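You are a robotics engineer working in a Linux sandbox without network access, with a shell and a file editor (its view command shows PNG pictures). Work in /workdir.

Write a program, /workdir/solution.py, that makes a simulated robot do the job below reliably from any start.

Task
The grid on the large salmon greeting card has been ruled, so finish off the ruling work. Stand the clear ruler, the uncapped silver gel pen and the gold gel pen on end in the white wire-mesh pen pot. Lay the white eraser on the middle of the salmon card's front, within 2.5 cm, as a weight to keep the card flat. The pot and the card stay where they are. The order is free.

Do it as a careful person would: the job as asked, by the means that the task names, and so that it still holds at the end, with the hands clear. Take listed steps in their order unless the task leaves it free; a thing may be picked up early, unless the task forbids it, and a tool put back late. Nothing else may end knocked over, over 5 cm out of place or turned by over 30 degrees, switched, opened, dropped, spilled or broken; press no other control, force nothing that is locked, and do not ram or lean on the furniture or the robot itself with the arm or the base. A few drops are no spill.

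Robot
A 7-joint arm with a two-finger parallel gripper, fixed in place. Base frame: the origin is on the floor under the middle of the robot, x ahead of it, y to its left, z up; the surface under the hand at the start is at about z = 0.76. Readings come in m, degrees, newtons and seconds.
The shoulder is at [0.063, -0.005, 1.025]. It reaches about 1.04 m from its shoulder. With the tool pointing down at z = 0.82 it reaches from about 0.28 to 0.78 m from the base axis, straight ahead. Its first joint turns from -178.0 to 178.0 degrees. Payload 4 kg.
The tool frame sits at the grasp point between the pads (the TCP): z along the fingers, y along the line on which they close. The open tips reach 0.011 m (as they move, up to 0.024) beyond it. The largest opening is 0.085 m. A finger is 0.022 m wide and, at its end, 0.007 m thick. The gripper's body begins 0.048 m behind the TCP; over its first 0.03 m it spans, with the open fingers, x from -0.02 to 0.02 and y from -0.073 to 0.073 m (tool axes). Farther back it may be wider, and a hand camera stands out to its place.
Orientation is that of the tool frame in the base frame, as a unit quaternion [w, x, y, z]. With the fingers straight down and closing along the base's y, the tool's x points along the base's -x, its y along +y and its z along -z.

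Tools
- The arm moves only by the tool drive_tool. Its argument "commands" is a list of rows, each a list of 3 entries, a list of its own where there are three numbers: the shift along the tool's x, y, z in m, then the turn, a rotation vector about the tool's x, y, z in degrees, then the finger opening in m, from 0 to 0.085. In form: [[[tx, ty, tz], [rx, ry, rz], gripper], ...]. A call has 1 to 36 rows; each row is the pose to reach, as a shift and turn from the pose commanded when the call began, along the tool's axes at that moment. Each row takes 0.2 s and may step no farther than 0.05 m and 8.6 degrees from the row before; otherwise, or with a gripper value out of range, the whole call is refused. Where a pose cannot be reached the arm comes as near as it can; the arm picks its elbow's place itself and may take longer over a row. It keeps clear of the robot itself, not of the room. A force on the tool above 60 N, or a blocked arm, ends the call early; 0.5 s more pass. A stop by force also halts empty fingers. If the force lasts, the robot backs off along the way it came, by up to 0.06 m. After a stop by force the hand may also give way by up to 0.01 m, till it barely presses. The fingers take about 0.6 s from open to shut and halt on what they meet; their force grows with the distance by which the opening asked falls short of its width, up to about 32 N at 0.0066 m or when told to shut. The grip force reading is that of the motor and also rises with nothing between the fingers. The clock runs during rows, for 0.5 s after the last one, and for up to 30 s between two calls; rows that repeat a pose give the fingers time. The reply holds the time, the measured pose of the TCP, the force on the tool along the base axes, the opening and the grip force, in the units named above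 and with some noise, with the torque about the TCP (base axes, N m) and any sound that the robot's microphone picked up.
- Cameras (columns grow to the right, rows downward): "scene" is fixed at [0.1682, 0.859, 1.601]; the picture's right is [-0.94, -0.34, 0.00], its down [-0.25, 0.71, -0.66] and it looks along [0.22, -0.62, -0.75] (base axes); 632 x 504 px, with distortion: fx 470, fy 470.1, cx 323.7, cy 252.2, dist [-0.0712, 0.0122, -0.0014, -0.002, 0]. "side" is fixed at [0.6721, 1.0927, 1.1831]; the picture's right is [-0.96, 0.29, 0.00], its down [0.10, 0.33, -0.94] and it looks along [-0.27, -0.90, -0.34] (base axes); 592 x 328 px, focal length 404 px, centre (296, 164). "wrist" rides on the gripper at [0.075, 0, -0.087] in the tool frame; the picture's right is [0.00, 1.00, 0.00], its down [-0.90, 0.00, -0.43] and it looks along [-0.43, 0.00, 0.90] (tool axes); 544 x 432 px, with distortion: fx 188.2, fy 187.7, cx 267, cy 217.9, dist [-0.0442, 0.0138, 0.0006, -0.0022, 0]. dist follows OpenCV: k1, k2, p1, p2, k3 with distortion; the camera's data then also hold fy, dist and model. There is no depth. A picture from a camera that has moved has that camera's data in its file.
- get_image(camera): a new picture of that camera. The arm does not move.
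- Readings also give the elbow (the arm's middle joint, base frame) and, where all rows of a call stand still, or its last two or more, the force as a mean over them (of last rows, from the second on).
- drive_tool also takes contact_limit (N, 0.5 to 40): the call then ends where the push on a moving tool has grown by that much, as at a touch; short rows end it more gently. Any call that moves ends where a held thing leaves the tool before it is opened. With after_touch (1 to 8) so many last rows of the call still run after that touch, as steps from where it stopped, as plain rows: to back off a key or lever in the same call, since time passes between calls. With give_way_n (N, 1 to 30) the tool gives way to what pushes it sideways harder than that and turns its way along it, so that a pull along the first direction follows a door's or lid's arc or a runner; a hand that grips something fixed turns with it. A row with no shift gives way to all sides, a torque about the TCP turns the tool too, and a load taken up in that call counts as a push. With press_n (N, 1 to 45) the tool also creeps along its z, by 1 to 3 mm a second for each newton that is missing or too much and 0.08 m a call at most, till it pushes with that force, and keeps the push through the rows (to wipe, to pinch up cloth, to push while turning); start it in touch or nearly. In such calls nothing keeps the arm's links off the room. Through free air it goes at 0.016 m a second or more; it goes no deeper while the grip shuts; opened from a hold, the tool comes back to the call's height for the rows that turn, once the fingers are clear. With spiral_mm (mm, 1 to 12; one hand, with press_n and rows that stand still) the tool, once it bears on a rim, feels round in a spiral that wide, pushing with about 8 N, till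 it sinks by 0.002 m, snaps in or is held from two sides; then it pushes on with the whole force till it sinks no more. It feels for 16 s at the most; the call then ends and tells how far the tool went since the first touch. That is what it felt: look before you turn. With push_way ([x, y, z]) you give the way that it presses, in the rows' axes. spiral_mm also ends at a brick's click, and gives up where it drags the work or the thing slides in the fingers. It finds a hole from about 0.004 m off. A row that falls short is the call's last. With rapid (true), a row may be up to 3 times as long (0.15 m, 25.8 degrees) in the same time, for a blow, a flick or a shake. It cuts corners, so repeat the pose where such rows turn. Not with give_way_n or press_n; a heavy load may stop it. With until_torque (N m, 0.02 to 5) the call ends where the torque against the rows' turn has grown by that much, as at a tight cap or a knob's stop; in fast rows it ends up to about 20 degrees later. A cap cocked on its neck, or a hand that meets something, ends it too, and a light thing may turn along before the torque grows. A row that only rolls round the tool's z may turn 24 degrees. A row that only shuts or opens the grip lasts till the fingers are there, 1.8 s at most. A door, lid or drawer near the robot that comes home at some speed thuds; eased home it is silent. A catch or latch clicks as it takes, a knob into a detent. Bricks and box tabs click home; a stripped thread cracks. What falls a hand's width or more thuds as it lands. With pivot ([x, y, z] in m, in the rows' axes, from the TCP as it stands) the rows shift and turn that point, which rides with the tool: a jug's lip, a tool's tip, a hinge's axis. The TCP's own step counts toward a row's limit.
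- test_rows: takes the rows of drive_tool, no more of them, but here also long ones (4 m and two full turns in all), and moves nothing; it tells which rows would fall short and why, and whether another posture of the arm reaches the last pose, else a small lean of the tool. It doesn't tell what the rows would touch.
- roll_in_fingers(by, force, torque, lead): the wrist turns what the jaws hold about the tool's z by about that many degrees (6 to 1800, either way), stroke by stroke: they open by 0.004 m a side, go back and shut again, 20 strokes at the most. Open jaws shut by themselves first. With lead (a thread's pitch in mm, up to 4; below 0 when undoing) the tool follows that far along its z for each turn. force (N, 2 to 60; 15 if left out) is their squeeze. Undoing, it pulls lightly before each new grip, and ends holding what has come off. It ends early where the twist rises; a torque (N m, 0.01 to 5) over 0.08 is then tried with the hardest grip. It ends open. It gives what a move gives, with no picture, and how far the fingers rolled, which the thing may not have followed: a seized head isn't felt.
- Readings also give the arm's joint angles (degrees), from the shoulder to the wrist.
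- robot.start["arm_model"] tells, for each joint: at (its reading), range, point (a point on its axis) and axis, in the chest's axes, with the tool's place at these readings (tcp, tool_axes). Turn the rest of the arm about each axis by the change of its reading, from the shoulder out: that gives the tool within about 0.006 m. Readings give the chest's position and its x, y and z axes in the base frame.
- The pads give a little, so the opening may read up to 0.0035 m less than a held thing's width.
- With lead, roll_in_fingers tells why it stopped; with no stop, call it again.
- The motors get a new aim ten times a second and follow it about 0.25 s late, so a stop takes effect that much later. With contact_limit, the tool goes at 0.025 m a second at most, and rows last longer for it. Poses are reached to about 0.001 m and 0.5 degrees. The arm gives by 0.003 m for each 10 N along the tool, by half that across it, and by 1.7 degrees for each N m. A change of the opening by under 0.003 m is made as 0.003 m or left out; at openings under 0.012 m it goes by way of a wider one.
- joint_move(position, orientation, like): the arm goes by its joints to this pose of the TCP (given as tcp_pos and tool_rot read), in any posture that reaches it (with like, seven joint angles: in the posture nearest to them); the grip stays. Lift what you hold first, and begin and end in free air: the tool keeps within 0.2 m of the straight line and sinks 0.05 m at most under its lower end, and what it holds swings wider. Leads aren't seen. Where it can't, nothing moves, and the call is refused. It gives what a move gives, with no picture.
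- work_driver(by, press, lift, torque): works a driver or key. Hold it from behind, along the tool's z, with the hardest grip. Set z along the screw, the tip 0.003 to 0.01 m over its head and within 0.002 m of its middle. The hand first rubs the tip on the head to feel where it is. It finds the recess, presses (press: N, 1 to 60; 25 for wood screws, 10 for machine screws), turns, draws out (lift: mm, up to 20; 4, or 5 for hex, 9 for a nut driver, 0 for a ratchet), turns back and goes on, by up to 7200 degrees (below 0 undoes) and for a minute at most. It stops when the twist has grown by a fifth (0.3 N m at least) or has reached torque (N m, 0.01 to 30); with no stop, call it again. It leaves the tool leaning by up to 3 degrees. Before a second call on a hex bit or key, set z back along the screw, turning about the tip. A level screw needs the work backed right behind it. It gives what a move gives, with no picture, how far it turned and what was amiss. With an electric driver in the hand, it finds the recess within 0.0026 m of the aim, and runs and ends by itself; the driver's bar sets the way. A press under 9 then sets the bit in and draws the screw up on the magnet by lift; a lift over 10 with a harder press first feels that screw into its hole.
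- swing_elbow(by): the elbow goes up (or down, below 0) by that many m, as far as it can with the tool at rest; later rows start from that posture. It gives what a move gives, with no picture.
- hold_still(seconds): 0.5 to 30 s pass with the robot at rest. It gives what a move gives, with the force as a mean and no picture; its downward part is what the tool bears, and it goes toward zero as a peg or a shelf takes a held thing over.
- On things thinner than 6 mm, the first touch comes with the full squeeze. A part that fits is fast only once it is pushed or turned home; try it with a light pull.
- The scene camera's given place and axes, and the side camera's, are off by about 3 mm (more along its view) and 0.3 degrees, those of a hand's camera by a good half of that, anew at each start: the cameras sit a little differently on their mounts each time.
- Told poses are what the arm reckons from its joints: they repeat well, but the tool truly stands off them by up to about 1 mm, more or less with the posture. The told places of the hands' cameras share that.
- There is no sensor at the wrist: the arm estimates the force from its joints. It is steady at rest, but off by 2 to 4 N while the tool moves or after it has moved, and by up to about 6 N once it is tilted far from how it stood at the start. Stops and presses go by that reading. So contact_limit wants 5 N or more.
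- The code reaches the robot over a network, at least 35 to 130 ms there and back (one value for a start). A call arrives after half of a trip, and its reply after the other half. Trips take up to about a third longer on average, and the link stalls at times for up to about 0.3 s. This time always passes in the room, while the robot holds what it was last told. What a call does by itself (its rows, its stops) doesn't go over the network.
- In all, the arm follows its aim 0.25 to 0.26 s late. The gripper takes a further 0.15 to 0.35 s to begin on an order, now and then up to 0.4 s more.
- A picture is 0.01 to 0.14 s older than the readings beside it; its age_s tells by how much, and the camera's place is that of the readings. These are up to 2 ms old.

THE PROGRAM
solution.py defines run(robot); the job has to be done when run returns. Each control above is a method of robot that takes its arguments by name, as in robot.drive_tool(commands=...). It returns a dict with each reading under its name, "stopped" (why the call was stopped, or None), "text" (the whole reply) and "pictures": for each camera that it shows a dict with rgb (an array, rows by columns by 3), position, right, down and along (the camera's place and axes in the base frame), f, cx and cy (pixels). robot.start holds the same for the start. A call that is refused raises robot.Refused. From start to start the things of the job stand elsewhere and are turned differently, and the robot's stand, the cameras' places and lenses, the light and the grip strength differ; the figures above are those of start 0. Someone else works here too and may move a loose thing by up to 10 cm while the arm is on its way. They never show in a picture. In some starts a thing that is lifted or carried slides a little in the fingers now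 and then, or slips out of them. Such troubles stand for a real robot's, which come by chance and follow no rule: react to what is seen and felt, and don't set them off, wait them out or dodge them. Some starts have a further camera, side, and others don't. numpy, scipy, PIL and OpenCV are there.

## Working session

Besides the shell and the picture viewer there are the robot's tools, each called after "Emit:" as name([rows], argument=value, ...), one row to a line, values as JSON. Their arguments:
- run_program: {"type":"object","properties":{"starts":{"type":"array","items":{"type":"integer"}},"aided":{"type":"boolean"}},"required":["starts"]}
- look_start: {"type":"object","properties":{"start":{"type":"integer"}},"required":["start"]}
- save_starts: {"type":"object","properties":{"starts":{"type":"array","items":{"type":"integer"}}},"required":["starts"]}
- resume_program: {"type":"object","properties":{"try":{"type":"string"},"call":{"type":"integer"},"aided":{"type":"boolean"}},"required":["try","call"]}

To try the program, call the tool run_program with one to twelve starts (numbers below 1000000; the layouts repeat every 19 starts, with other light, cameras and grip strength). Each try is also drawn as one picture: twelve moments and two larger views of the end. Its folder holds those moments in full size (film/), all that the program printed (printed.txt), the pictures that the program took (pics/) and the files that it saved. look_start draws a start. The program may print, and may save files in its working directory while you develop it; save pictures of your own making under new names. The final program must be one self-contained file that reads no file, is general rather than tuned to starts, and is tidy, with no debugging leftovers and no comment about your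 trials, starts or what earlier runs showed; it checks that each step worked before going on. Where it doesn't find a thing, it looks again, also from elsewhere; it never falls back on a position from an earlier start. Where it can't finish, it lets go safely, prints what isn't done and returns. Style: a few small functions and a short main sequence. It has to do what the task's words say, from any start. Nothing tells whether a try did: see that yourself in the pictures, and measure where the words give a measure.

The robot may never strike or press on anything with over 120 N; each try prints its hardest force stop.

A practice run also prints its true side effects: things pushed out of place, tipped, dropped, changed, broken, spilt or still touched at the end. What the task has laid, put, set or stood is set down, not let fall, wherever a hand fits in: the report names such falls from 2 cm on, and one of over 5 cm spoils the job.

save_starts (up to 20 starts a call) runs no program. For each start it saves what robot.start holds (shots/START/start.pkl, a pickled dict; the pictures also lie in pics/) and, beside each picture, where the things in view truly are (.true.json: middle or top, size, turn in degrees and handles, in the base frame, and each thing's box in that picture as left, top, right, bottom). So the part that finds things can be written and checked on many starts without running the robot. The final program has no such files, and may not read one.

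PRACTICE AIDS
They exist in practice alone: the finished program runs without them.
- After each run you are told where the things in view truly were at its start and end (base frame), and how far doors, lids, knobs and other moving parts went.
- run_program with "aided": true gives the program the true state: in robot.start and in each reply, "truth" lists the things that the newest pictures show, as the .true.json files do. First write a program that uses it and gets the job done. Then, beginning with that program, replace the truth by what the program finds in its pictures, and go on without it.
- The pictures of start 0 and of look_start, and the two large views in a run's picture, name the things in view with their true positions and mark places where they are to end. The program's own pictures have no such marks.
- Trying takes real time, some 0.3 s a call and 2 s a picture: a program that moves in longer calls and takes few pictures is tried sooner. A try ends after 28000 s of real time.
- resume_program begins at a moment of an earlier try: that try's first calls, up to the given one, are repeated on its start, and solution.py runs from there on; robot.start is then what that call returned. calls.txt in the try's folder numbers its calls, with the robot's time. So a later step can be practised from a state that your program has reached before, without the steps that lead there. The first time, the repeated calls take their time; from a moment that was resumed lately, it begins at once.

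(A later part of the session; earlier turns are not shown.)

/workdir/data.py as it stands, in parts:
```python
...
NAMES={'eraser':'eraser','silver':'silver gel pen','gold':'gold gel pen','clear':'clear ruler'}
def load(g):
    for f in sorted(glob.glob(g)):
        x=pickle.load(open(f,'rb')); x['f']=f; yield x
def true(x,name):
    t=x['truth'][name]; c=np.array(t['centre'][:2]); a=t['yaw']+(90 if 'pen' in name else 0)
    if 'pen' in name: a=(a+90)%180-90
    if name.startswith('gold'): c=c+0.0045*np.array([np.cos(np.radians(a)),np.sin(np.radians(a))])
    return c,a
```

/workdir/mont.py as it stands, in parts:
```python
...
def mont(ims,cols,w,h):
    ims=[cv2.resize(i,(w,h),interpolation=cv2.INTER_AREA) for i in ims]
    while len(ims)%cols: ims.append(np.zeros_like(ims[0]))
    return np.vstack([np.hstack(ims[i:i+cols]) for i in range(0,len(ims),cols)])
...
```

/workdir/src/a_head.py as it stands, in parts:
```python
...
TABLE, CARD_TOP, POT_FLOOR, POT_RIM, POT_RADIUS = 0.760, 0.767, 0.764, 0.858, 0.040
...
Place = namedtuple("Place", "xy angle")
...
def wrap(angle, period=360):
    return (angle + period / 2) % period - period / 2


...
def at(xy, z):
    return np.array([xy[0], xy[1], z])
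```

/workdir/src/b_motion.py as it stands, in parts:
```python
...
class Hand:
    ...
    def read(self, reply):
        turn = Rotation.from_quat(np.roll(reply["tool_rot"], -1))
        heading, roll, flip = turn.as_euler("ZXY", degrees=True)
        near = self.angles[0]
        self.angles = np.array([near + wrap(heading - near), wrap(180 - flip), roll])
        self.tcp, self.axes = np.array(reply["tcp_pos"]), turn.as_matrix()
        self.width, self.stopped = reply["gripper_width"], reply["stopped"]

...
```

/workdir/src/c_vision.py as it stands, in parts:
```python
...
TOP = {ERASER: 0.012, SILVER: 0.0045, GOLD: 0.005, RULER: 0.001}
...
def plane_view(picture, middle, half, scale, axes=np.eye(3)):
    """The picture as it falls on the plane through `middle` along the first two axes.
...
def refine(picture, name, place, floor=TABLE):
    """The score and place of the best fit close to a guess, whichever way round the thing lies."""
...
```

```bash
cd /workdir && cat src/c_vision.py src/z_aided.py
```

```text
# ---------------------------------------------------------------- seeing

# How things look from above: (from, to, half width) in mm and the colour relative to the table's.
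YELLOW = (0.9, 0.68, 0.3)
LOOKS = {
    ERASER: [(-35, 35, 15, 0.85), (-31, 31, 11, 1.12)],
    SILVER: [(-73, 68, 7, 0.88), (-70, 54, 4.5, 0.78), (-45, 54, 2.5, 1.02), (-70.5, -64, 4.5, 0.45),
             (54, 64, 3, 0.62), (64, 70.5, 1.2, 0.4)],
    GOLD: [(-77, 77, 7.5, 0.88), (-75, 75, 4.5, 0.78), (-43, 48, 2.5, YELLOW), (-65, -44, 2.5, 0.95),
           (48, 68, 4, 0.6), (-75, -67, 4.5, YELLOW), (68, 75, 5, YELLOW)],
    RULER: [(-105, 105, 16, (0.96, 1.0, 1.12))],
}
RULER_HOLES = (-38, 0, 38)
TOP = {ERASER: 0.012, SILVER: 0.0045, GOLD: 0.005, RULER: 0.001}
WEIGHTS = {ERASER: (1, 1, 1, 0.5), SILVER: (1, 1, 1, 1), GOLD: (1, 1, 1, 1.5), RULER: (1, 1, 0.3, 1)}


def plane_view(picture, middle, half, scale, axes=np.eye(3)):
    """The picture as it falls on the plane through `middle` along the first two axes.
    Returns the logarithm of its colours and a mask of the places that the hand does not hide."""
    across, along = (np.arange(-round(h / scale), round(h / scale) + 1) * scale for h in half)
    rays = middle - picture["position"] + across[None, :, None] * axes[:, 0] + along[:, None, None] * axes[:, 1]
    depth = np.maximum(rays @ picture["along"], 1e-3)
    x, y = (np.clip(rays @ picture[axis] / depth, -2, 2) for axis in ("right", "down"))
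    k1, k2, p1, p2, k3 = picture.get("dist", np.zeros(5))
    r2 = x * x + y * y
    radial = 1 + r2 * (k1 + r2 * (k2 + r2 * k3))
    u = picture["cx"] + picture["f"] * (x * radial + 2 * p1 * x * y + p2 * (r2 + 2 * x * x))
    v = picture["cy"] + picture.get("fy", picture["f"]) * (y * radial + p1 * (r2 + 2 * y * y) + 2 * p2 * x * y)
    rows, columns = picture["rgb"].shape[:2]
    beside = np.abs(x) - picture["opening"] / 0.29
    hand = (y > 0.6) | ((beside > 0) & (y > 0.06 + np.maximum(0.45 * (beside - 0.25), 0)))
    seen = (u > 1) & (u < columns - 2) & (v > 1) & (v < rows - 2) & ~hand
    colours = cv2.remap(picture["rgb"].astype(np.float32), u.astype(np.float32), v.astype(np.float32),
                        cv2.INTER_LINEAR, borderMode=cv2.BORDER_REPLICATE)
    return np.log(colours + 8), seen


def features(colours, seen, scale):
    """Edge direction (two layers), lightness and yellowness against the surroundings."""
    blurred = cv2.GaussianBlur(colours, (0, 0), max(0.0007 / scale, 0.7))
    layers = np.dstack([blurred.mean(axis=2), blurred[..., :2].mean(axis=2) - blurred[..., 2]])
    dx, dy = (cv2.Sobel(layers, -1, *order, scale=1 / 8) for order in ((1, 0), (0, 1)))
    energy = (dx * dx + dy * dy).sum(axis=2)
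    floor = 3 * np.median(energy[seen]) if seen.any() else 0
    energy += max(floor, (6 * scale) ** 2)
    edges = np.dstack([(dx * dx - dy * dy).sum(axis=2), (2 * dx * dy).sum(axis=2)]) / energy[..., None]
    coarse = np.clip((layers - np.median(layers, axis=(0, 1))) * 100 + 128, 0, 255).astype(np.uint8)
    ground = np.dstack([cv2.medianBlur(coarse[..., i], int(0.04 / scale) * 2 + 1) for i in (0, 1)])
    contrast = layers - np.median(layers, axis=(0, 1)) - (ground - 127.5) / 100
    return (np.dstack([edges, 0.7 * np.tanh(contrast / (0.2, 0.12))]) * seen[..., None]).astype(np.float32)


@lru_cache(maxsize=None)
def pattern(name, scale, angle):
    """The features of a drawing of the thing, and the window within which they count."""
    reach = round((LENGTH[name] / 2 + 0.02) / scale)
    x, y = np.meshgrid(*[(np.arange(-3 * reach - 1, 3 * reach + 2)) * scale / 3 * 1000] * 2)
    cos, sin = direction(angle)
    along, across = x * cos + y * sin, np.abs(y * cos - x * sin)
    drawing = np.ones(x.shape + (3,), np.float32)
    for first, last, half, colour in LOOKS[name]:
        drawing[(along > first) & (along < last) & (across < half)] = colour
    for hole in RULER_HOLES * (name == RULER):
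        drawing[np.hypot((along - hole) / 15, across / 5.5) < 1] = 0.95
    drawing = cv2.GaussianBlur(np.log(drawing), (0, 0), 1.5)[1::3, 1::3]
    window = ((np.abs(along) < LENGTH[name] * 500 + 12) & (across < WIDTH[name] * 500 + 7))[1::3, 1::3]
    rows, columns = (slice(index.min(), index.max() + 1) for index in np.nonzero(window))
    layers = features(drawing, window, scale)[rows, columns] * np.float32(WEIGHTS[name])
    return layers / np.linalg.norm(layers), window[rows, columns].astype(np.float32)


def likeness(layers, template, window):
    """Normalised correlation of the template with the layers around each of their points."""
    overlap = sum(cv2.filter2D(layers[..., i], -1, template[..., i], borderType=cv2.BORDER_CONSTANT)
                  for i in range(4))
    energy = cv2.filter2D((layers**2).sum(axis=2), -1, window, borderType=cv2.BORDER_CONSTANT)
    return overlap / np.sqrt(np.maximum(energy, 0) + 0.03 * window.sum())


def grid(middle, shape, scale):
    columns, rows = np.meshgrid(np.arange(shape[1]) - shape[1] // 2, np.arange(shape[0]) - shape[0] // 2)
    return middle + scale * np.dstack([columns, rows])


def scan(picture, name, middle, reach, angles, scale, z):
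    """For each point around `middle`: how well the thing fits there, and at which angle."""
    half = reach + LENGTH[name] / 2 + 0.015
    colours, seen = plane_view(picture, at(middle, z), (half, half), scale)
    layers = features(colours, seen, scale) * np.float32(WEIGHTS[name])
    scores = np.array([likeness(layers, *pattern(name, scale, angle % 360)) for angle in angles])
    points = grid(middle, seen.shape, scale)
    near = np.linalg.norm(points - middle, axis=2) <= reach
    return scores.max(axis=0)[near], points[near], np.array(angles)[scores.argmax(axis=0)][near]


def refine(picture, name, place, floor=TABLE):
    """The score and place of the best fit close to a guess, whichever way round the thing lies."""
    angles = [round(place.angle) + flip + turn for flip in (0, 180)[:1 + (name in (SILVER, GOLD))]
              for turn in range(-4, 5)]
    scores, points, turns = scan(picture, name, place.xy, 0.012, angles, 0.001, floor + TOP[name])
    best = scores.argmax()
    return scores[best], Place(points[best], turns[best])


def search(picture, name, middle, reach, allowed, floor=TABLE):
    """The score and place of the best fit among the allowed points."""
    scores, points, turns = scan(picture, name, middle, reach, range(0, 180, 4), 0.002, floor + TOP[name])
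    scores[~allowed(points)] = -1
    found = []
    for _ in range(3):
        best = scores.argmax()
        if scores[best] > -1:
            found.append(refine(picture, name, Place(points[best], turns[best]), floor))
        scores[np.linalg.norm(points - points[best], axis=1) < 0.015] = -1
    return max(found, key=lambda fit: fit[0], default=(0, None))


import pickle, time
np.set_printoptions(suppress=True, precision=4, linewidth=200)
class Job:
    def __init__(s, robot):
        s.robot=robot; s.hand=Hand(robot); s.standing=[]; s.known={}; s.truth={}; s.n=0; s.f=open('log.txt','w'); s.tr(robot.start)
        d=robot.drive_tool
        class R:
            def __getattr__(_,k):
                f=getattr(robot,k)
                if k not in('drive_tool','joint_move'): return f
                def g(**kw):
                    r=f(**kw); s.last=r
                    print('     ',k,len(kw.get('commands',[])),r['t'],r['tcp_pos'],r['joint angles'],r['ft_force'],r['gripper_width'],r['grasp_force'],(r['stopped'] or '')[:200],r.get('sound',''),file=s.f,flush=True); return r
                return g
        s.hand.robot=R()
    def tr(s,r):
        t=r.get('truth') or []
        if isinstance(t,dict): t=t.get('things',t)
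        for x in t:
            o=s.truth.get(x['name'])
            s.truth[x['name']]=x
        return [x['name'] for x in t]
    def pic(s,tag,cam='wrist'):
        r=s.robot.get_image(camera=cam); seen=s.tr(r); s.n+=1; h=s.hand
        p=dict(r['pictures'][cam])
        pickle.dump(dict(pic=p,p=h.tcp,R=h.axes,angles=h.angles,truth=dict(s.truth),seen=seen,w=h.width),open(f'p{s.n:02d}_{cam}_{tag}.pkl','wb'))
    def note(s,tag,*a):
        h=s.hand; out=''
        if a and isinstance(a[0],str):
            if tag in('opened','astride','leaned','raised'): return
            s.pic(tag+'_'+a[0].split()[0])
            t=s.truth[a[0]]; out=f"in hand {h.axes.T@(np.array(t['centre'])-h.tcp)} true {t['centre']} yaw {t['yaw']} tilt {t['tilt']} z {t['foot_top_z']}"
            if tag=='top': out+=str([(n,s.truth[n]['centre'],s.truth[n]['tilt'],s.truth[n]['foot_top_z']) for n in s.standing+['pen pot']])
        print(tag,*a,'w',h.width,out,file=s.f,flush=True)
    def true(s,name):
        t=s.truth[name]; c=np.array(t['centre'][:2]); a=t['yaw']+(90 if 'pen' in name else 0)
        if 'pen' in name: a=wrap(a,180)
        if name==GOLD: c=c+0.0045*direction(a)
        return Place(c,a)
    def survey(s):
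        for xy in ((0.42,-0.02),(0.45,0.28),(0.35,0.52)): look_down(s,np.array(xy))
        s.pot=np.array(s.truth['pen pot']['centre'][:2]); s.card=np.array(s.truth['card front']['top'][:2])
        s.edge=Place(np.array([s.card[0]-0.521,0]),0) if not hasattr(s,'edge') else s.edge
    def find(s,name): look_down(s,s.true(name).xy); return s.true(name)
    def find_close(s,name,place):
        s.pic('close_'+name.split()[0]); p=s.true(name); print('close',name,place,p,file=s.f,flush=True); return p
def run(robot):
    job=Job(robot); job.survey()
    pens=sorted([SILVER,GOLD],key=lambda n:np.linalg.norm(job.true(n).xy-job.pot))
    for f,a in [(lay_eraser,()),(stand_pen,(pens[0],)),(stand_pen,(pens[1],)),(stand_ruler,())]:
        for k in range(3):
            try: f(job,*a); break
            except Setback as e:
                print('SETBACK',f.__name__,a,e); print('SETBACK',e,file=job.f); job.pic('setback'); job.pic('setback','scene'); job.hand.grip(0.06); job.survey()
    job.pic('end','scene')
```

```bash
cd /workdir && cat src/d_steps.py; cat data.py ev1.py brief.py pick.py; ls runs
```

```text
# ---------------------------------------------------------------- the job

Grip = namedtuple("Grip", "tcp angles reach")
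TIP, HOLE_TIP, RULER_HOLD = 0.0235, 0.0185, 0.010
OVERHANG = 0.062


def low_corner(pitch, tip=TIP):
    """How far the lowest corner of the fingers lies under the TCP."""
    return tip * np.cos(np.radians(pitch)) + 0.011 * abs(np.sin(np.radians(pitch)))


def grip_at(place, reach, pitch, z=TABLE):
    """Pose with the fingertips at height z astride a thing, `reach` along it from its middle."""
    heading = place.angle + (180 if reach < 0 else 0)
    xy = place.xy + reach * direction(place.angle)
    angles = np.array([in_range(heading, xy), pitch, 0])
    tcp = at(xy - 0.02 * tool_axes(angles)[:2, 2], z + low_corner(pitch))
    return Grip(tcp, angles, reach)


def best_grip(job, grips):
    """The first of the grips that leaves room enough, or else the one that leaves most."""
    def ease(grip):
        poses = [grip.tcp + [0, 0, up] for up in (0, 0.03, 0.06, 0.1)]
        return min(1, *(joint_room(p, grip.angles) / 12 for p in poses),
                   *(pot_room(p, grip.angles, job.pot, bool(job.standing)) / 0.015 for p in poses))
    grip = max(grips, key=ease)
    if ease(grip) <= 0:
        raise Setback("no grip is within reach")
    return grip


def pen_grip(job, place, name):
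    """Near the writing end where there is room, so that the pen comes to stand on its back end."""
    front, back = LENGTH[name] / 2 - 0.022, 0.014 - LENGTH[name] / 2
    return best_grip(job, [grip_at(place, reach, pitch) for reach in (front, back) for pitch in (-12, -25, -35)])


def eraser_grip(job, place, name):
    return best_grip(job, [grip_at(place._replace(angle=place.angle + turn), 0, pitch)
                           for pitch in (-25, -35) for turn in (0, 180)])


def look_down(job, xy):
    """A picture from high above, with xy a little ahead of the fingers."""
    hand = job.hand
    z = HIGH + 0.04 * (RULER in job.standing)
    outward = bearing(xy - SHOULDER[:2])
    radius = np.clip(np.linalg.norm(xy - SHOULDER[:2]), 0.36, 0.52)
    hand.rise(z)
    if hand.opening < 0.085:
        hand.grip(0.085)
    spot = SHOULDER[:2] + radius * direction(outward) + 0.11 * direction(outward - 90)
    hand.jump(at(spot, z), (outward - 100, -25, 0))
    return job.pic("view")


def approach(job, name, plan, opening, back=0.0):
    """Brings the open hand just over a thing, and follows it until the picture agrees."""
    hand, place = job.hand, job.find(name)
    hand.grip(opening)
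    for _ in range(5):
        grip = plan(job, place, name)
        over = grip.tcp + at(back * direction(grip.angles[0]), 0.03)
        if np.linalg.norm(over - hand.tcp) > 0.025 or np.abs(grip.angles - hand.angles).max() > 15:
            hand.rise(0.94)
            hand.move(at(over, 0.94), grip.angles)
        hand.move(over, grip.angles, step=0.025)
        last, place = place, job.find_close(name, place)
        again = plan(job, place, name)
        if np.linalg.norm(place.xy - last.xy) < 0.005 and np.abs(again.angles - grip.angles).max() < 5:
            return place, again
    raise Setback(f"the {name} could not be fixed in the picture")


def check_held(hand, name):
    if not WIDTH[name] - 0.005 < hand.width < WIDTH[name] + 0.005:
        raise Setback(f"the {name} is not in the fingers")


def pick_up(job, name, plan):
    """Grips a thing that lies on the table; returns its middle and long axis in the tool frame."""
    hand = job.hand
    place, grip = approach(job, name, plan, WIDTH[name] + 0.024)
    hand.move(grip.tcp + [0, 0, 0.017], grip.angles, step=0.01)
    hand.touch_down(0.022)
    job.note("touch", hand.tcp[2] - grip.tcp[2])
    hand.shift([0, 0, 0.0012])
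    hand.grip(WIDTH[name] + 0.006, 0.0)
    job.note("gripped", name)
    check_held(hand, name)
    height = 0.006 if name == ERASER else 0.0045
    middle = hand.axes.T @ (at(place.xy, TABLE + height) - hand.tcp) * [1, 0, 1]
    axis = hand.axes.T @ at(-direction(hand.angles[0]), 0)
    return middle, axis


def lay_eraser(job):
    hand = job.hand
    middle, _ = pick_up(job, ERASER, eraser_grip)
    pitch = hand.angles[1]
    hand.move(at(hand.tcp, CARRY), step=0.025)
    outward = bearing(job.card - SHOULDER[:2])
    angles = [outward - 180, pitch, 0]
    hand.move(at(job.card - 0.1 * direction(outward), CARRY - 0.02), angles, middle)
    job.note("card", ERASER)
    hand.move(at(job.card, CARD_TOP + 0.025), angles, middle, step=0.025)
    check_held(hand, ERASER)
    hand.touch_down(0.035)
    job.note("down", ERASER)
    hand.shift([0, 0, 0.001])
    hand.grip(0.03, 0.045)
    hand.shift([0, 0, 0.04], step=0.02)
    hand.move(at(job.card - 0.1 * direction(outward), CARRY), step=0.025)
    job.note("check", ERASER)


def pot_heading(pot):
    """The heading from which the arm has most room to work over the pot."""
    headings = bearing(pot - SHOULDER[:2]) + np.arange(-110, -50, 5)
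    return max(headings, key=lambda heading: min(
        joint_room(at(pot, z), (heading, 75, 0)) for z in (0.88, 1.07)))


def stand_in_pot(job, name, foot, pitch, spot, lean):
    """Lowers the held thing's foot to a spot in the pot (ahead, left), leans it and lets go."""
    hand = job.hand
    hand.move(at(hand.point(foot), CARRY), offset=foot, step=0.025)
    job.note("lifted", name)
    heading = pot_heading(job.pot)
    beside = job.pot + 0.02 * direction(heading) + 0.085 * direction(heading + 90)
    hand.move(at(beside, hand.tcp[2]), (heading, pitch, 0))
    job.note("pot", name)
    check_held(hand, name)
    xy = job.pot + spot[0] * direction(heading) + spot[1] * direction(heading + 90)
    upright = np.array([heading, 90 + pitch, 0])
    hand.move(at(xy, CARRY), upright, foot)
    job.note("upright", name)
    check_held(hand, name)
    hand.touch_down(CARRY - POT_FLOOR + 0.01)
    job.note("seated", name, hand.point(foot))
    hand.move(hand.point(foot) + [0, 0, 0.002], upright + lean, foot, turn=3)
    job.note("leaned", name)
    hand.grip(WIDTH[name] + 0.016)
    job.note("opened", name)
    hand.shift(-0.05 * hand.axes[:, 2], step=0.01)
    hand.move(at(hand.tcp, HIGH + 0.04))
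    job.standing.append(name)
    hand.grip(0.085)
    hand.move(at(job.pot + 0.05 * direction(heading), HIGH + 0.04 * (name == RULER)), (heading, -25, 0))
    job.note("top", name)


def stand_pen(job, name):
    middle, axis = pick_up(job, name, pen_grip)
    spot, roll = ((-0.015, -0.013), -12) if job.standing else ((-0.002, 0.013), 12)
    stand_in_pot(job, name, middle + axis * LENGTH[name] / 2, job.hand.angles[1], spot, (0, 0, roll))


def hole_grip(place, heading):
    """Pose with a corner of each finger in one of the ruler's outer holes."""
    angles = np.array([heading, -35, 0])
    return Grip(at(place.xy, TABLE) - tool_axes(angles) @ [-0.011, 0, HOLE_TIP], angles, 0)


def slide_ease(job, way):
    """How much room the arm, the hand and the ruler have along a way of (x, y, heading) rows."""
    worst = 1
    for x, y, heading in np.vstack([np.linspace(a, b, 9) for a, b in zip(way, way[1:])]):
        xy, along = np.array([x, y]), direction(heading + 90)
        grip = hole_grip(Place(xy, 0), heading)
        nearest = xy + along * np.clip((job.pot - xy) @ along, -0.105, 0.105)
        worst = min(worst, joint_room(grip.tcp, grip.angles) / 12,
                    pot_room(grip.tcp, grip.angles, job.pot, bool(job.standing)) / 0.02,
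                    (np.linalg.norm(nearest - job.pot) - POT_RADIUS - WIDTH[RULER] / 2) / 0.02)
    return worst


def overhang_grip(place):
    angles = np.array([in_range(place.angle + 180, place.xy), -20, 0])
    hold = at(place.xy - 0.072 * direction(place.angle), TABLE + 0.001)
    return Grip(hold - tool_axes(angles) @ [0, 0, RULER_HOLD], angles, -0.072)


def slide_way(job, place):
    """The shortest roomy way that leaves the ruler jutting straight out over the table's edge."""
    inward, side = direction(job.edge.angle), direction(job.edge.angle + 90)
    ways = []
    for offset in np.arange(0.38, 0.6, 0.04):
        goal = job.edge.xy + (LENGTH[RULER] / 2 - OVERHANG) * inward + (offset - job.edge.xy @ side) * side
        for first in (in_range(place.angle + turn, place.xy) for turn in (90, -90)):
            for last in (in_range(job.edge.angle + turn, goal) for turn in (90, -90)):
                start, end = np.r_[place.xy, first], np.r_[goal, last]
                for moved, turned in ((0.5, 0.5), (0.7, 0.2), (0.3, 0.8), (1, 0), (0, 1)):
                    cost = np.linalg.norm(goal - place.xy) + abs(last - first) / 400 + abs(moved - turned) / 50
                    ways.append((cost, [start, start + (end - start) * [moved, moved, turned], end]))
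    best, most = None, 0
    for _, way in sorted(ways, key=lambda entry: entry[0]):
        ease = slide_ease(job, way)
        if ease > most:
            best, most = way, ease
        if most >= 1:
            break
    if best is None:
        raise Setback("there is no room to slide the ruler")
    return best


def slide_ruler(job):
    """Pinches the ruler through its holes and slides it until one end juts over the table's edge."""
    hand = job.hand
    place, grip = approach(job, RULER, lambda job, place, name: hole_grip(place, slide_way(job, place)[0][2]),
                           0.064, back=0.03)
    way = slide_way(job, place)
    hand.move(grip.tcp + [0, 0, 0.01], grip.angles, step=0.015)
    hand.touch_down(0.018)
    job.note("touch", hand.tcp[2] - grip.tcp[2])
    hand.grip(0.052, 0.042)
    job.note("pinch", RULER, way)
    if hand.width < 0.045:
        raise Setback("the fingers missed the ruler's holes")
    hand.shift([0, 0, 0.0025])
    corner = np.array([-0.011, 0, HOLE_TIP])
    z = hand.point(corner)[2]
    for x, y, heading in way[1:]:
        hand.move([x, y, z], (heading, -35, 0), corner, step=0.01, turn=5)
    job.note("slid", RULER)
    hand.grip(0.06)
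    hand.shift([0, 0, 0.04], step=0.02)
    return Place(way[-1][:2], job.edge.angle)


def stand_ruler(job):
    hand = job.hand
    slide_ruler(job)
    def plan(job, place, name):
        return overhang_grip(place._replace(angle=job.edge.angle + wrap(place.angle - job.edge.angle, 180)))
    place, grip = approach(job, RULER, plan, 0.05)
    if (place.xy - job.edge.xy) @ direction(job.edge.angle) > LENGTH[RULER] / 2 - OVERHANG + 0.008:
        raise Setback("the ruler does not jut out far enough")
    hand.move(grip.tcp, grip.angles, step=0.004, contact_limit=6)
    job.note("astride", RULER)
    hand.grip(0.038, 0.0)
    job.note("gripped", RULER)
    check_held(hand, RULER)
    foot = hand.axes.T @ (at(place.xy - direction(hand.angles[0]) * LENGTH[RULER] / 2, TABLE + 0.001) - hand.tcp)
    pitch = hand.angles[1]
    hand.shift([0, 0, 0.015], step=0.01)
    job.note("raised", RULER)
    stand_in_pot(job, RULER, foot * [1, 0, 1], pitch, (0.02, 0), (0, -6, 0))


import pickle,glob,numpy as np
NAMES={'eraser':'eraser','silver':'silver gel pen','gold':'gold gel pen','clear':'clear ruler'}
def load(g):
    for f in sorted(glob.glob(g)):
        x=pickle.load(open(f,'rb')); x['f']=f; yield x
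def true(x,name):
    t=x['truth'][name]; c=np.array(t['centre'][:2]); a=t['yaw']+(90 if 'pen' in name else 0)
    if 'pen' in name: a=(a+90)%180-90
    if name.startswith('gold'): c=c+0.0045*np.array([np.cos(np.radians(a)),np.sin(np.radians(a))])
    return c,a
import sys,time
exec(open('src/a_head.py').read()+open('src/b_motion.py').read()+open('src/c_vision.py').read())
from data import *
np.set_printoptions(suppress=True,precision=2,linewidth=200)
for k in sys.argv[1:]:
    n=NAMES[k]; print(k)
    for x in load(f'runs/01[123]_*/*close_{k}*'):
        p=x['pic']; p['opening']=x['w']; c,a=true(x,n); t=time.time()
        s,pl=refine(p,n,Place(c+[0.003,-0.002],a+2))
        d=pl.xy-c
        print('  ',x['f'][5:22],'%.2f'%s,np.array([d@direction(a),d@direction(a+90)])*1000,wrap(pl.angle-a),'%.2f'%(time.time()-t))
import sys,re,glob
for d in sys.argv[1:]:
  print('\n==',d,end='')
  for l in open(d+'/log.txt'):
    if l.startswith('close'):
        v=re.findall(r'array\(\[(.*?)\]\)',l); a,b=[eval('['+x+']') for x in v]
        if abs(a[0]-b[0])+abs(a[1]-b[1])>0.005: print('\n  MOVED',l.split()[1],a,b,end='')
        continue
    if l.startswith('SETBACK'): print('\n ',l.strip(),end='')
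    m=re.search(r'in hand \[(.*?)\]',l)
    if not m: continue
    v=[round(float(x)*1000) for x in m.group(1).split()]
    t=l.split()[0]
    if t in('pinch','slid','check'): continue
    if t=='gripped': print('\n ',l.split()[1],end=' ')
    if t=='top': print('top',[(a,b,min(int(c),180-int(c))) for a,b,c in re.findall(r"\('(\w+)[^']*', (\[.*?\]), (\d+)",l)],end='')
    else: print(t[:3],v,end=' ')
import pickle,cv2,numpy as np,sys,glob
from mont import mont
cols=int(sys.argv[1]); ims=[]
for g in sys.argv[2:]:
    for f in sorted(glob.glob(g)):
        x=pickle.load(open(f,'rb')); im=x['pic']['rgb'][:,:,::-1].copy()
        cv2.putText(im,f[5:-4].replace('_wrist',''),(5,425),0,0.6,(0,255,255),2); ims.append(im)
cv2.imwrite('v/a.png',mont(ims,cols,544,432)); print(len(ims))
002_start0
003_start0
004_start0
005_start0
006_start0
007_start0
008_start0
009_start0
010_start0
011_start0
012_start1
012_start2
012_start3
012_start4
012_start7
012_start9
013_start10
013_start11
013_start12
013_start17
013_start5
013_start6
013_start8
```

```bash
cd /workdir && ls runs/013_start6; ls runs/013_start6/pics | head -5; cat mont.py; python pick.py 3 'runs/013_start6/p0[1-6]*.pkl'
```

```text
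calls.txt
film
film.png
log.txt
p01_wrist_view.pkl
p02_wrist_view.pkl
p03_wrist_view.pkl
p04_wrist_view.pkl
p05_wrist_close_eraser.pkl
p06_wrist_gripped_eraser.pkl
p07_wrist_card_eraser.pkl
p08_wrist_down_eraser.pkl
p09_wrist_check_eraser.pkl
p10_wrist_view.pkl
p11_wrist_close_silver.pkl
p12_wrist_gripped_silver.pkl
p13_wrist_lifted_silver.pkl
p14_wrist_pot_silver.pkl
p15_wrist_upright_silver.pkl
p16_wrist_seated_silver.pkl
p17_wrist_top_silver.pkl
p18_wrist_view.pkl
p19_wrist_close_gold.pkl
p20_wrist_gripped_gold.pkl
p21_wrist_lifted_gold.pkl
p22_wrist_pot_gold.pkl
p23_wrist_upright_gold.pkl
p24_wrist_seated_gold.pkl
p25_wrist_top_gold.pkl
p26_wrist_view.pkl
p27_wrist_close_clear.pkl
p28_wrist_pinch_clear.pkl
p29_wrist_slid_clear.pkl
p30_wrist_view.pkl
p31_wrist_close_clear.pkl
p32_wrist_gripped_clear.pkl
p33_wrist_lifted_clear.pkl
p34_wrist_pot_clear.pkl
p35_wrist_upright_clear.pkl
p36_wrist_seated_clear.pkl
p37_wrist_top_clear.pkl
p38_scene_end.pkl
pics
printed.txt
solution.py
000_scene.json
000_scene.png
000_side.json
000_side.png
000_wrist.json
import pickle,cv2,numpy as np,sys
def mont(ims,cols,w,h):
    ims=[cv2.resize(i,(w,h),interpolation=cv2.INTER_AREA) for i in ims]
    while len(ims)%cols: ims.append(np.zeros_like(ims[0]))
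    return np.vstack([np.hstack(ims[i:i+cols]) for i in range(0,len(ims),cols)])
if __name__=='__main__':
  for cam in ['scene','wrist']:
    for k in range(0,20,6):
        ims=[]
        for s in range(k,min(20,k+6)):
            im=pickle.load(open(f'shots/{s}/start.pkl','rb'))['pictures'][cam]['rgb'][:,:,::-1].copy()
            cv2.putText(im,str(s),(5,25),0,0.8,(0,255,255),2); ims.append(im)
        cv2.imwrite(f'v/m_{cam}_{k}.png',mont(ims,3,632,504))
6
```

View /workdir/v/a.png

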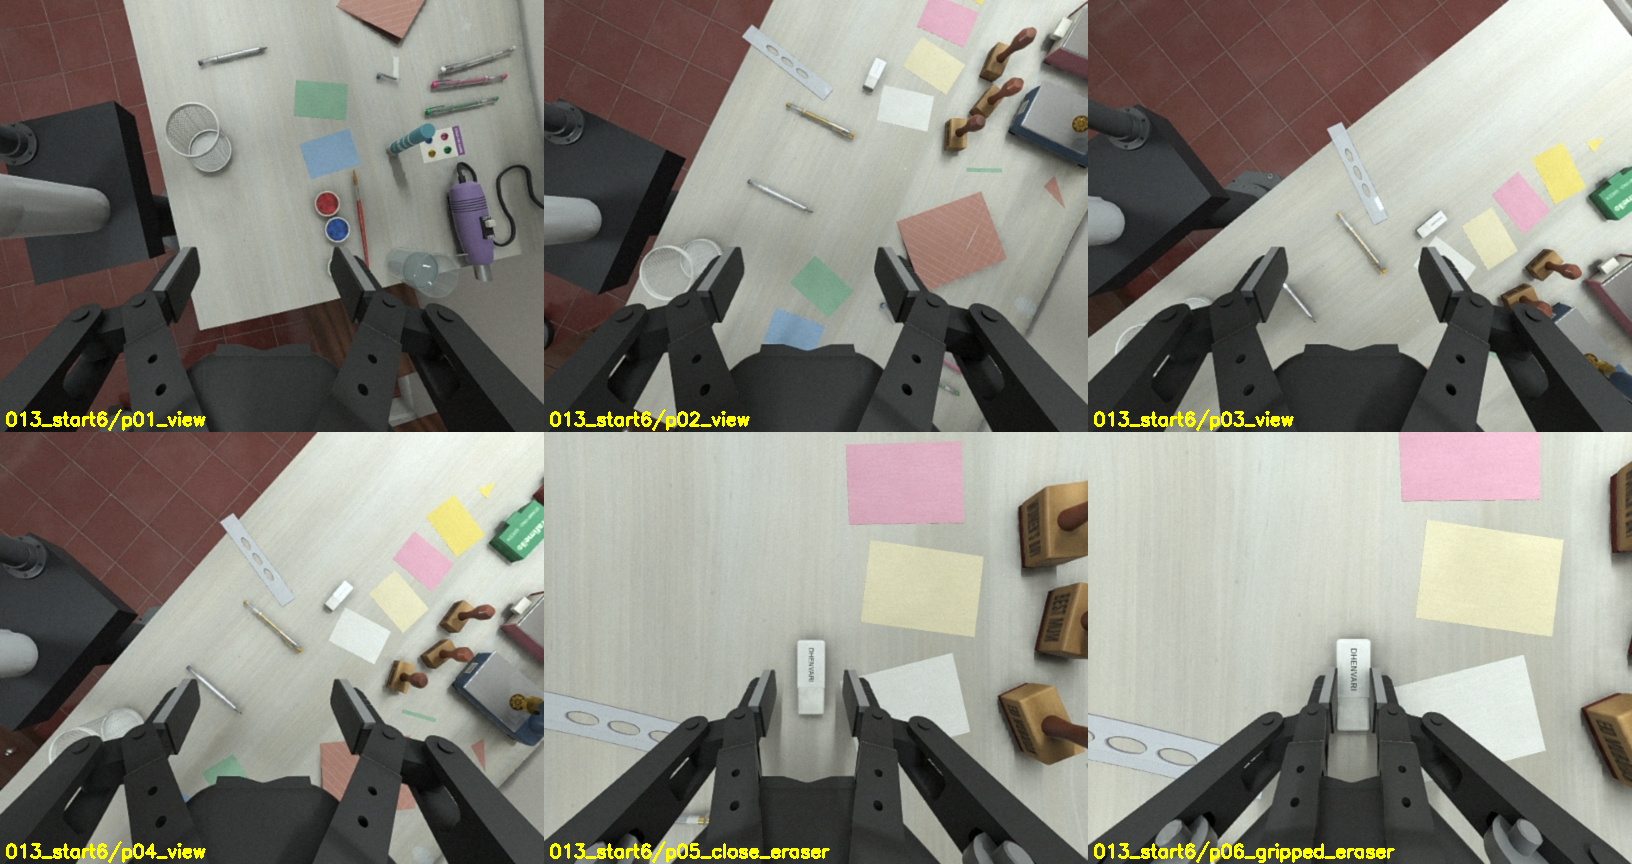

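```bash
cd /workdir && cat > t1.py <<'E'
import sys,time
exec(open('src/a_head.py').read()+open('src/b_motion.py').read()+open('src/c_vision.py').read())
from data import *
from mont import mont
ims=[]
for d in sorted(glob.glob('runs/01[123]_*')):
    vs=[]
    for x in load(d+'/p0[123]*'):
        p=x['pic']; p['opening']=x['w']
        c,_=plane_view(p,x['p']+x['R']@[0,0,0.011],(0.025,0.06),0.0005,x['R']); vs.append(c.mean(2))
    m=np.max(vs,0); m=np.clip((np.exp(m)-8),0,255).astype(np.uint8)
    m=cv2.resize(m,None,fx=2,fy=2,interpolation=cv2.INTER_CUBIC); m=cv2.cvtColor(m,cv2.COLOR_GRAY2BGR)
    for s in(-1,1):
        cv2.rectangle(m,(101-44,241+s*170),(101+44,241+s*198),(0,0,255),1)
    ims.append(m)
cv2.imwrite('v/a.png',mont(ims,7,202,482))
E
python t1.py
```

```text
(no output)
```

View /workdir/v/a.png

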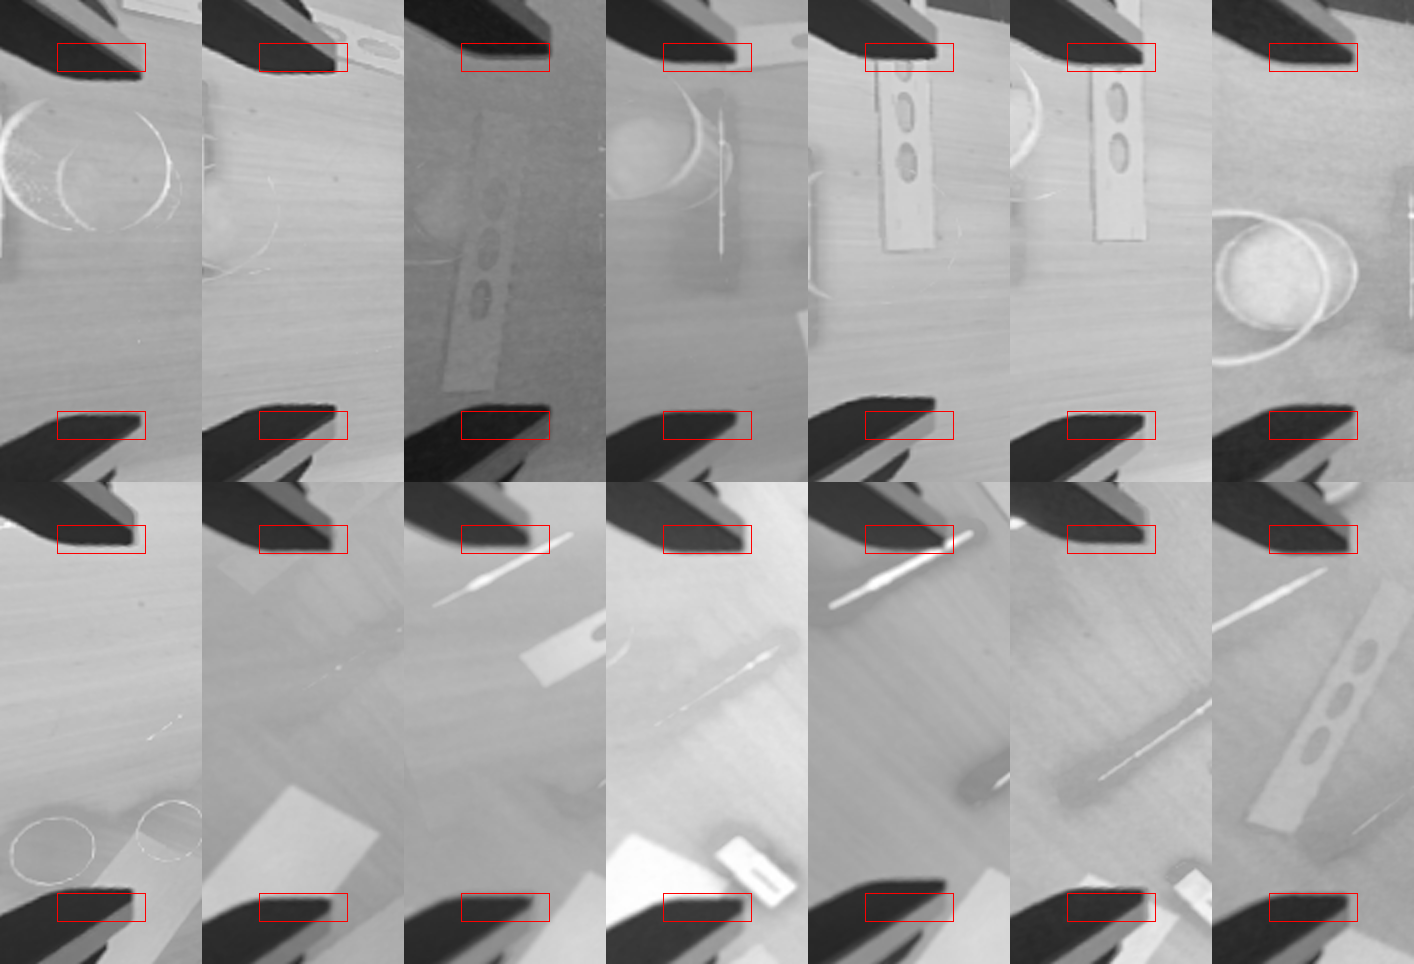

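```bash
cd /workdir && cat > t2.py <<'E'
import sys,time
exec(open('src/a_head.py').read()+open('src/b_motion.py').read()+open('src/c_vision.py').read())
from data import *
np.set_printoptions(suppress=True,precision=1,linewidth=200)
def corners(pics,tcp,axes):
    p=dict(pics[-1],rgb=np.max([q['rgb'] for q in pics],0))
    out=[]
    kernel=np.zeros((25,57),np.float32)
    for side in(-1,1):
        guess=np.array([0.0095,side*0.042,0.011]); ax=axes*[1,side,1]
        c,_=plane_view(p,tcp+axes@guess,(0.022,0.012),0.00025,ax); g=np.exp(c.mean(2))
        y,x=np.mgrid[-8:9,-40:41]
        k=np.where((x<0)&(y!=0),-np.sign(y)/40,0)*(abs(y)<5)+np.where((y>0)&(abs(x)<5),np.sign(x)/8,0)
        s=cv2.filter2D(g,-1,k.astype(np.float32))
        s=s[48-32:48+33,88-32:88+33]
        i,j=np.unravel_index(s.argmax(),s.shape)
        out.append(guess+np.array([j-32,side*(i-32),0])*0.00025)
    return np.array(out)
if __name__=='__main__':
  R={}
  for d in sorted(glob.glob('runs/01[123]_*')):
    xs=list(load(d+'/p0[123]*'))
    for x in xs: x['pic']['opening']=x['w']
    c=corners([x['pic'] for x in xs],xs[-1]['p'],xs[-1]['R']); R[d]=c
    print(d,c[:,:2].ravel()*1000,(c[1,1]-c[0,1])*1000,xs[-1]['w'], 1000*xs[-1]['R'].T@(xs[-1]['pic']['position']-xs[-1]['p']))
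  print(np.mean(list(R.values()),0)*1000)
  pickle.dump(R,open('corners.pkl','wb'))
  for mode in (0,1,2):
   for k in NAMES:
    n=NAMES[k]; E=[]
    for x in load(f'runs/01[123]_*/*close_{k}*'):
        p=x['pic']; p['opening']=x['w']; c,a=true(x,n)
        cs=R[x['f'].rsplit('/',1)[0]]; C=x['R'].T@(p['position']-x['p'])
        s=(cs[1,1]-cs[0,1])/0.0852 if mode==2 else 1
        if mode: p['position']=x['p']+x['R']@(np.array([0.0095,0,0.011])-(cs.mean(0)-C)/s)
        s,pl=refine(p,n,Place(c+[0.003,-0.002],a+2))
        E.append(x['R'].T@at(pl.xy-c,0)*1000)
    E=np.array(E)[:,:2]; print(mode,k,np.median(E,0),E.std(0),np.abs(E-np.median(E,0)).max(0))
E
python t2.py
```

```text
runs/011_start0 [ 10.2 -40.2  10.   43.5] 83.75 0.0853 [ 74.7   0.7 -87.4]
runs/012_start1 [  8.  -41.8   8.2  41. ] 82.75 0.0852 [ 74.6   0.4 -87. ]
runs/012_start2 [ 11.2 -45.8  11.2  41. ] 86.75 0.0853 [ 75.2  -0.6 -87.2]
runs/012_start3 [  7.2 -44.5   7.2  42.8] 87.25000000000001 0.0853 [ 74.5  -0.5 -87.1]
runs/012_start4 [  6.8 -45.5   6.5  39.2] 84.75 0.0853 [ 74.3   0.2 -87.6]
runs/012_start7 [  7.8 -43.8   8.2  43.5] 87.25000000000001 0.0852 [ 75.    0.5 -86.8]
runs/012_start9 [ 10.2 -43.8  10.2  41.2] 85.0 0.0852 [ 75.5   0.2 -86.4]
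runs/013_start10 [  8.  -44.5   8.   41.2] 85.75 0.0852 [ 74.5   0.3 -87.1]
runs/013_start11 [  7.2 -43.    7.   44. ] 87.00000000000001 0.0851 [ 74.6   0.5 -87.1]
runs/013_start12 [  7.5 -44.3   7.2  43. ] 87.25000000000001 0.0851 [ 75.1  -0.9 -87. ]
runs/013_start17 [  9.2 -42.8   9.   44. ] 86.75000000000001 0.0851 [ 75.   -0.1 -87.3]
runs/013_start5 [  8.7 -43.5   9.   39.2] 82.75 0.0851 [ 74.2  -0.5 -87.3]
runs/013_start6 [  9.  -45.    9.   41.5] 86.50000000000001 0.0853 [ 75.7  -0.1 -86.7]
runs/013_start8 [  9.  -42.8   8.5  43. ] 85.75 0.0851 [ 74.5   0.7 -87.3]
[[  8.6 -43.6  11. ]
 [  8.5  42.   11. ]]
0 eraser [ 0.7 -1. ] [1.4 1.4] [3.5 3. ]
0 silver [ 1. -1.] [1.8 3.8] [5.1 9.9]
0 gold [ 0.9 -1.5] [1.3 1.5] [3.9 3.5]
0 clear [ 0. -1.] [1.2 1.6] [3.7 3. ]
1 eraser [0.9 0. ] [0.8 0.7] [1.8 2. ]
1 silver [2. 1.] [1.7 4. ] [ 5.1 11. ]
1 gold [ 1.4 -0.5] [1.  0.9] [1.5 1.5]
1 clear [0.9 0. ] [1.3 1. ] [5.6 3. ]
2 eraser [0.9 0. ] [0.9 0.7] [1.8 2. ]
2 silver [2. 1.] [1.7 4. ] [ 5.1 11. ]
2 gold [ 1.  -0.5] [0.7 0.8] [1.  1.5]
2 clear [0.9 0. ] [1.3 1. ] [5.6 2.1]
```

```bash
cd /workdir && cat >> data.py <<'E'
import os
_C=pickle.load(open('corners.pkl','rb')) if os.path.exists('corners.pkl') else {}
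def loadc(g):
    for x in load(g):
        p=x['pic']; p['opening']=x['w']; d=x['f'].rsplit('/',1)[0]
        if d in _C and 'wrist' in x['f']:
            cs=_C[d]; C=x['R'].T@(p['position']-x['p']); s=(cs[1,1]-cs[0,1])/0.0856
            p['position']=x['p']+x['R']@(np.array([0.0086,0,0.011])-(cs.mean(0)-C)/s)
        yield x
E
cat > t3.py <<'E'
import sys,time
exec(open('src/a_head.py').read()+open('src/b_motion.py').read()+open('src/c_vision.py').read())
from data import *
from mont import mont
k=sys.argv[1]; n=NAMES[k]; ims=[]
for x in loadc(f'runs/01[123]_*/*close_{k}*'):
    p=x['pic']; c,a=true(x,n)
    ax=Rotation.from_euler('Z',a,degrees=True).as_matrix()
    col,seen=plane_view(p,at(c,TABLE+TOP[n]),(0.125 if k=='clear' else 0.09,0.025),0.00025,ax)
    im=np.clip(np.exp(col)-8,0,255); im=np.clip(im*170/np.median(im),0,255).astype(np.uint8)[:,:,::-1].copy()
    s,pl=refine(p,n,Place(c+[0.003,-0.002],a+2)); d=ax.T@at(pl.xy-c,0)*1000
    cv2.putText(im,x['f'][5:20]+' %.2f %.1f %.1f %d'%(s,d[0],d[1],wrap(pl.angle-a)),(5,20),0,0.7,(0,0,255),2); ims.append(im)
print(len(ims))
cv2.imwrite('v/a.png',mont(ims,3 if k!='clear' else 4,540 if k!='clear' else 450,150 if k!='clear' else 90))
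E
python t3.py silver
```

```text
16
```

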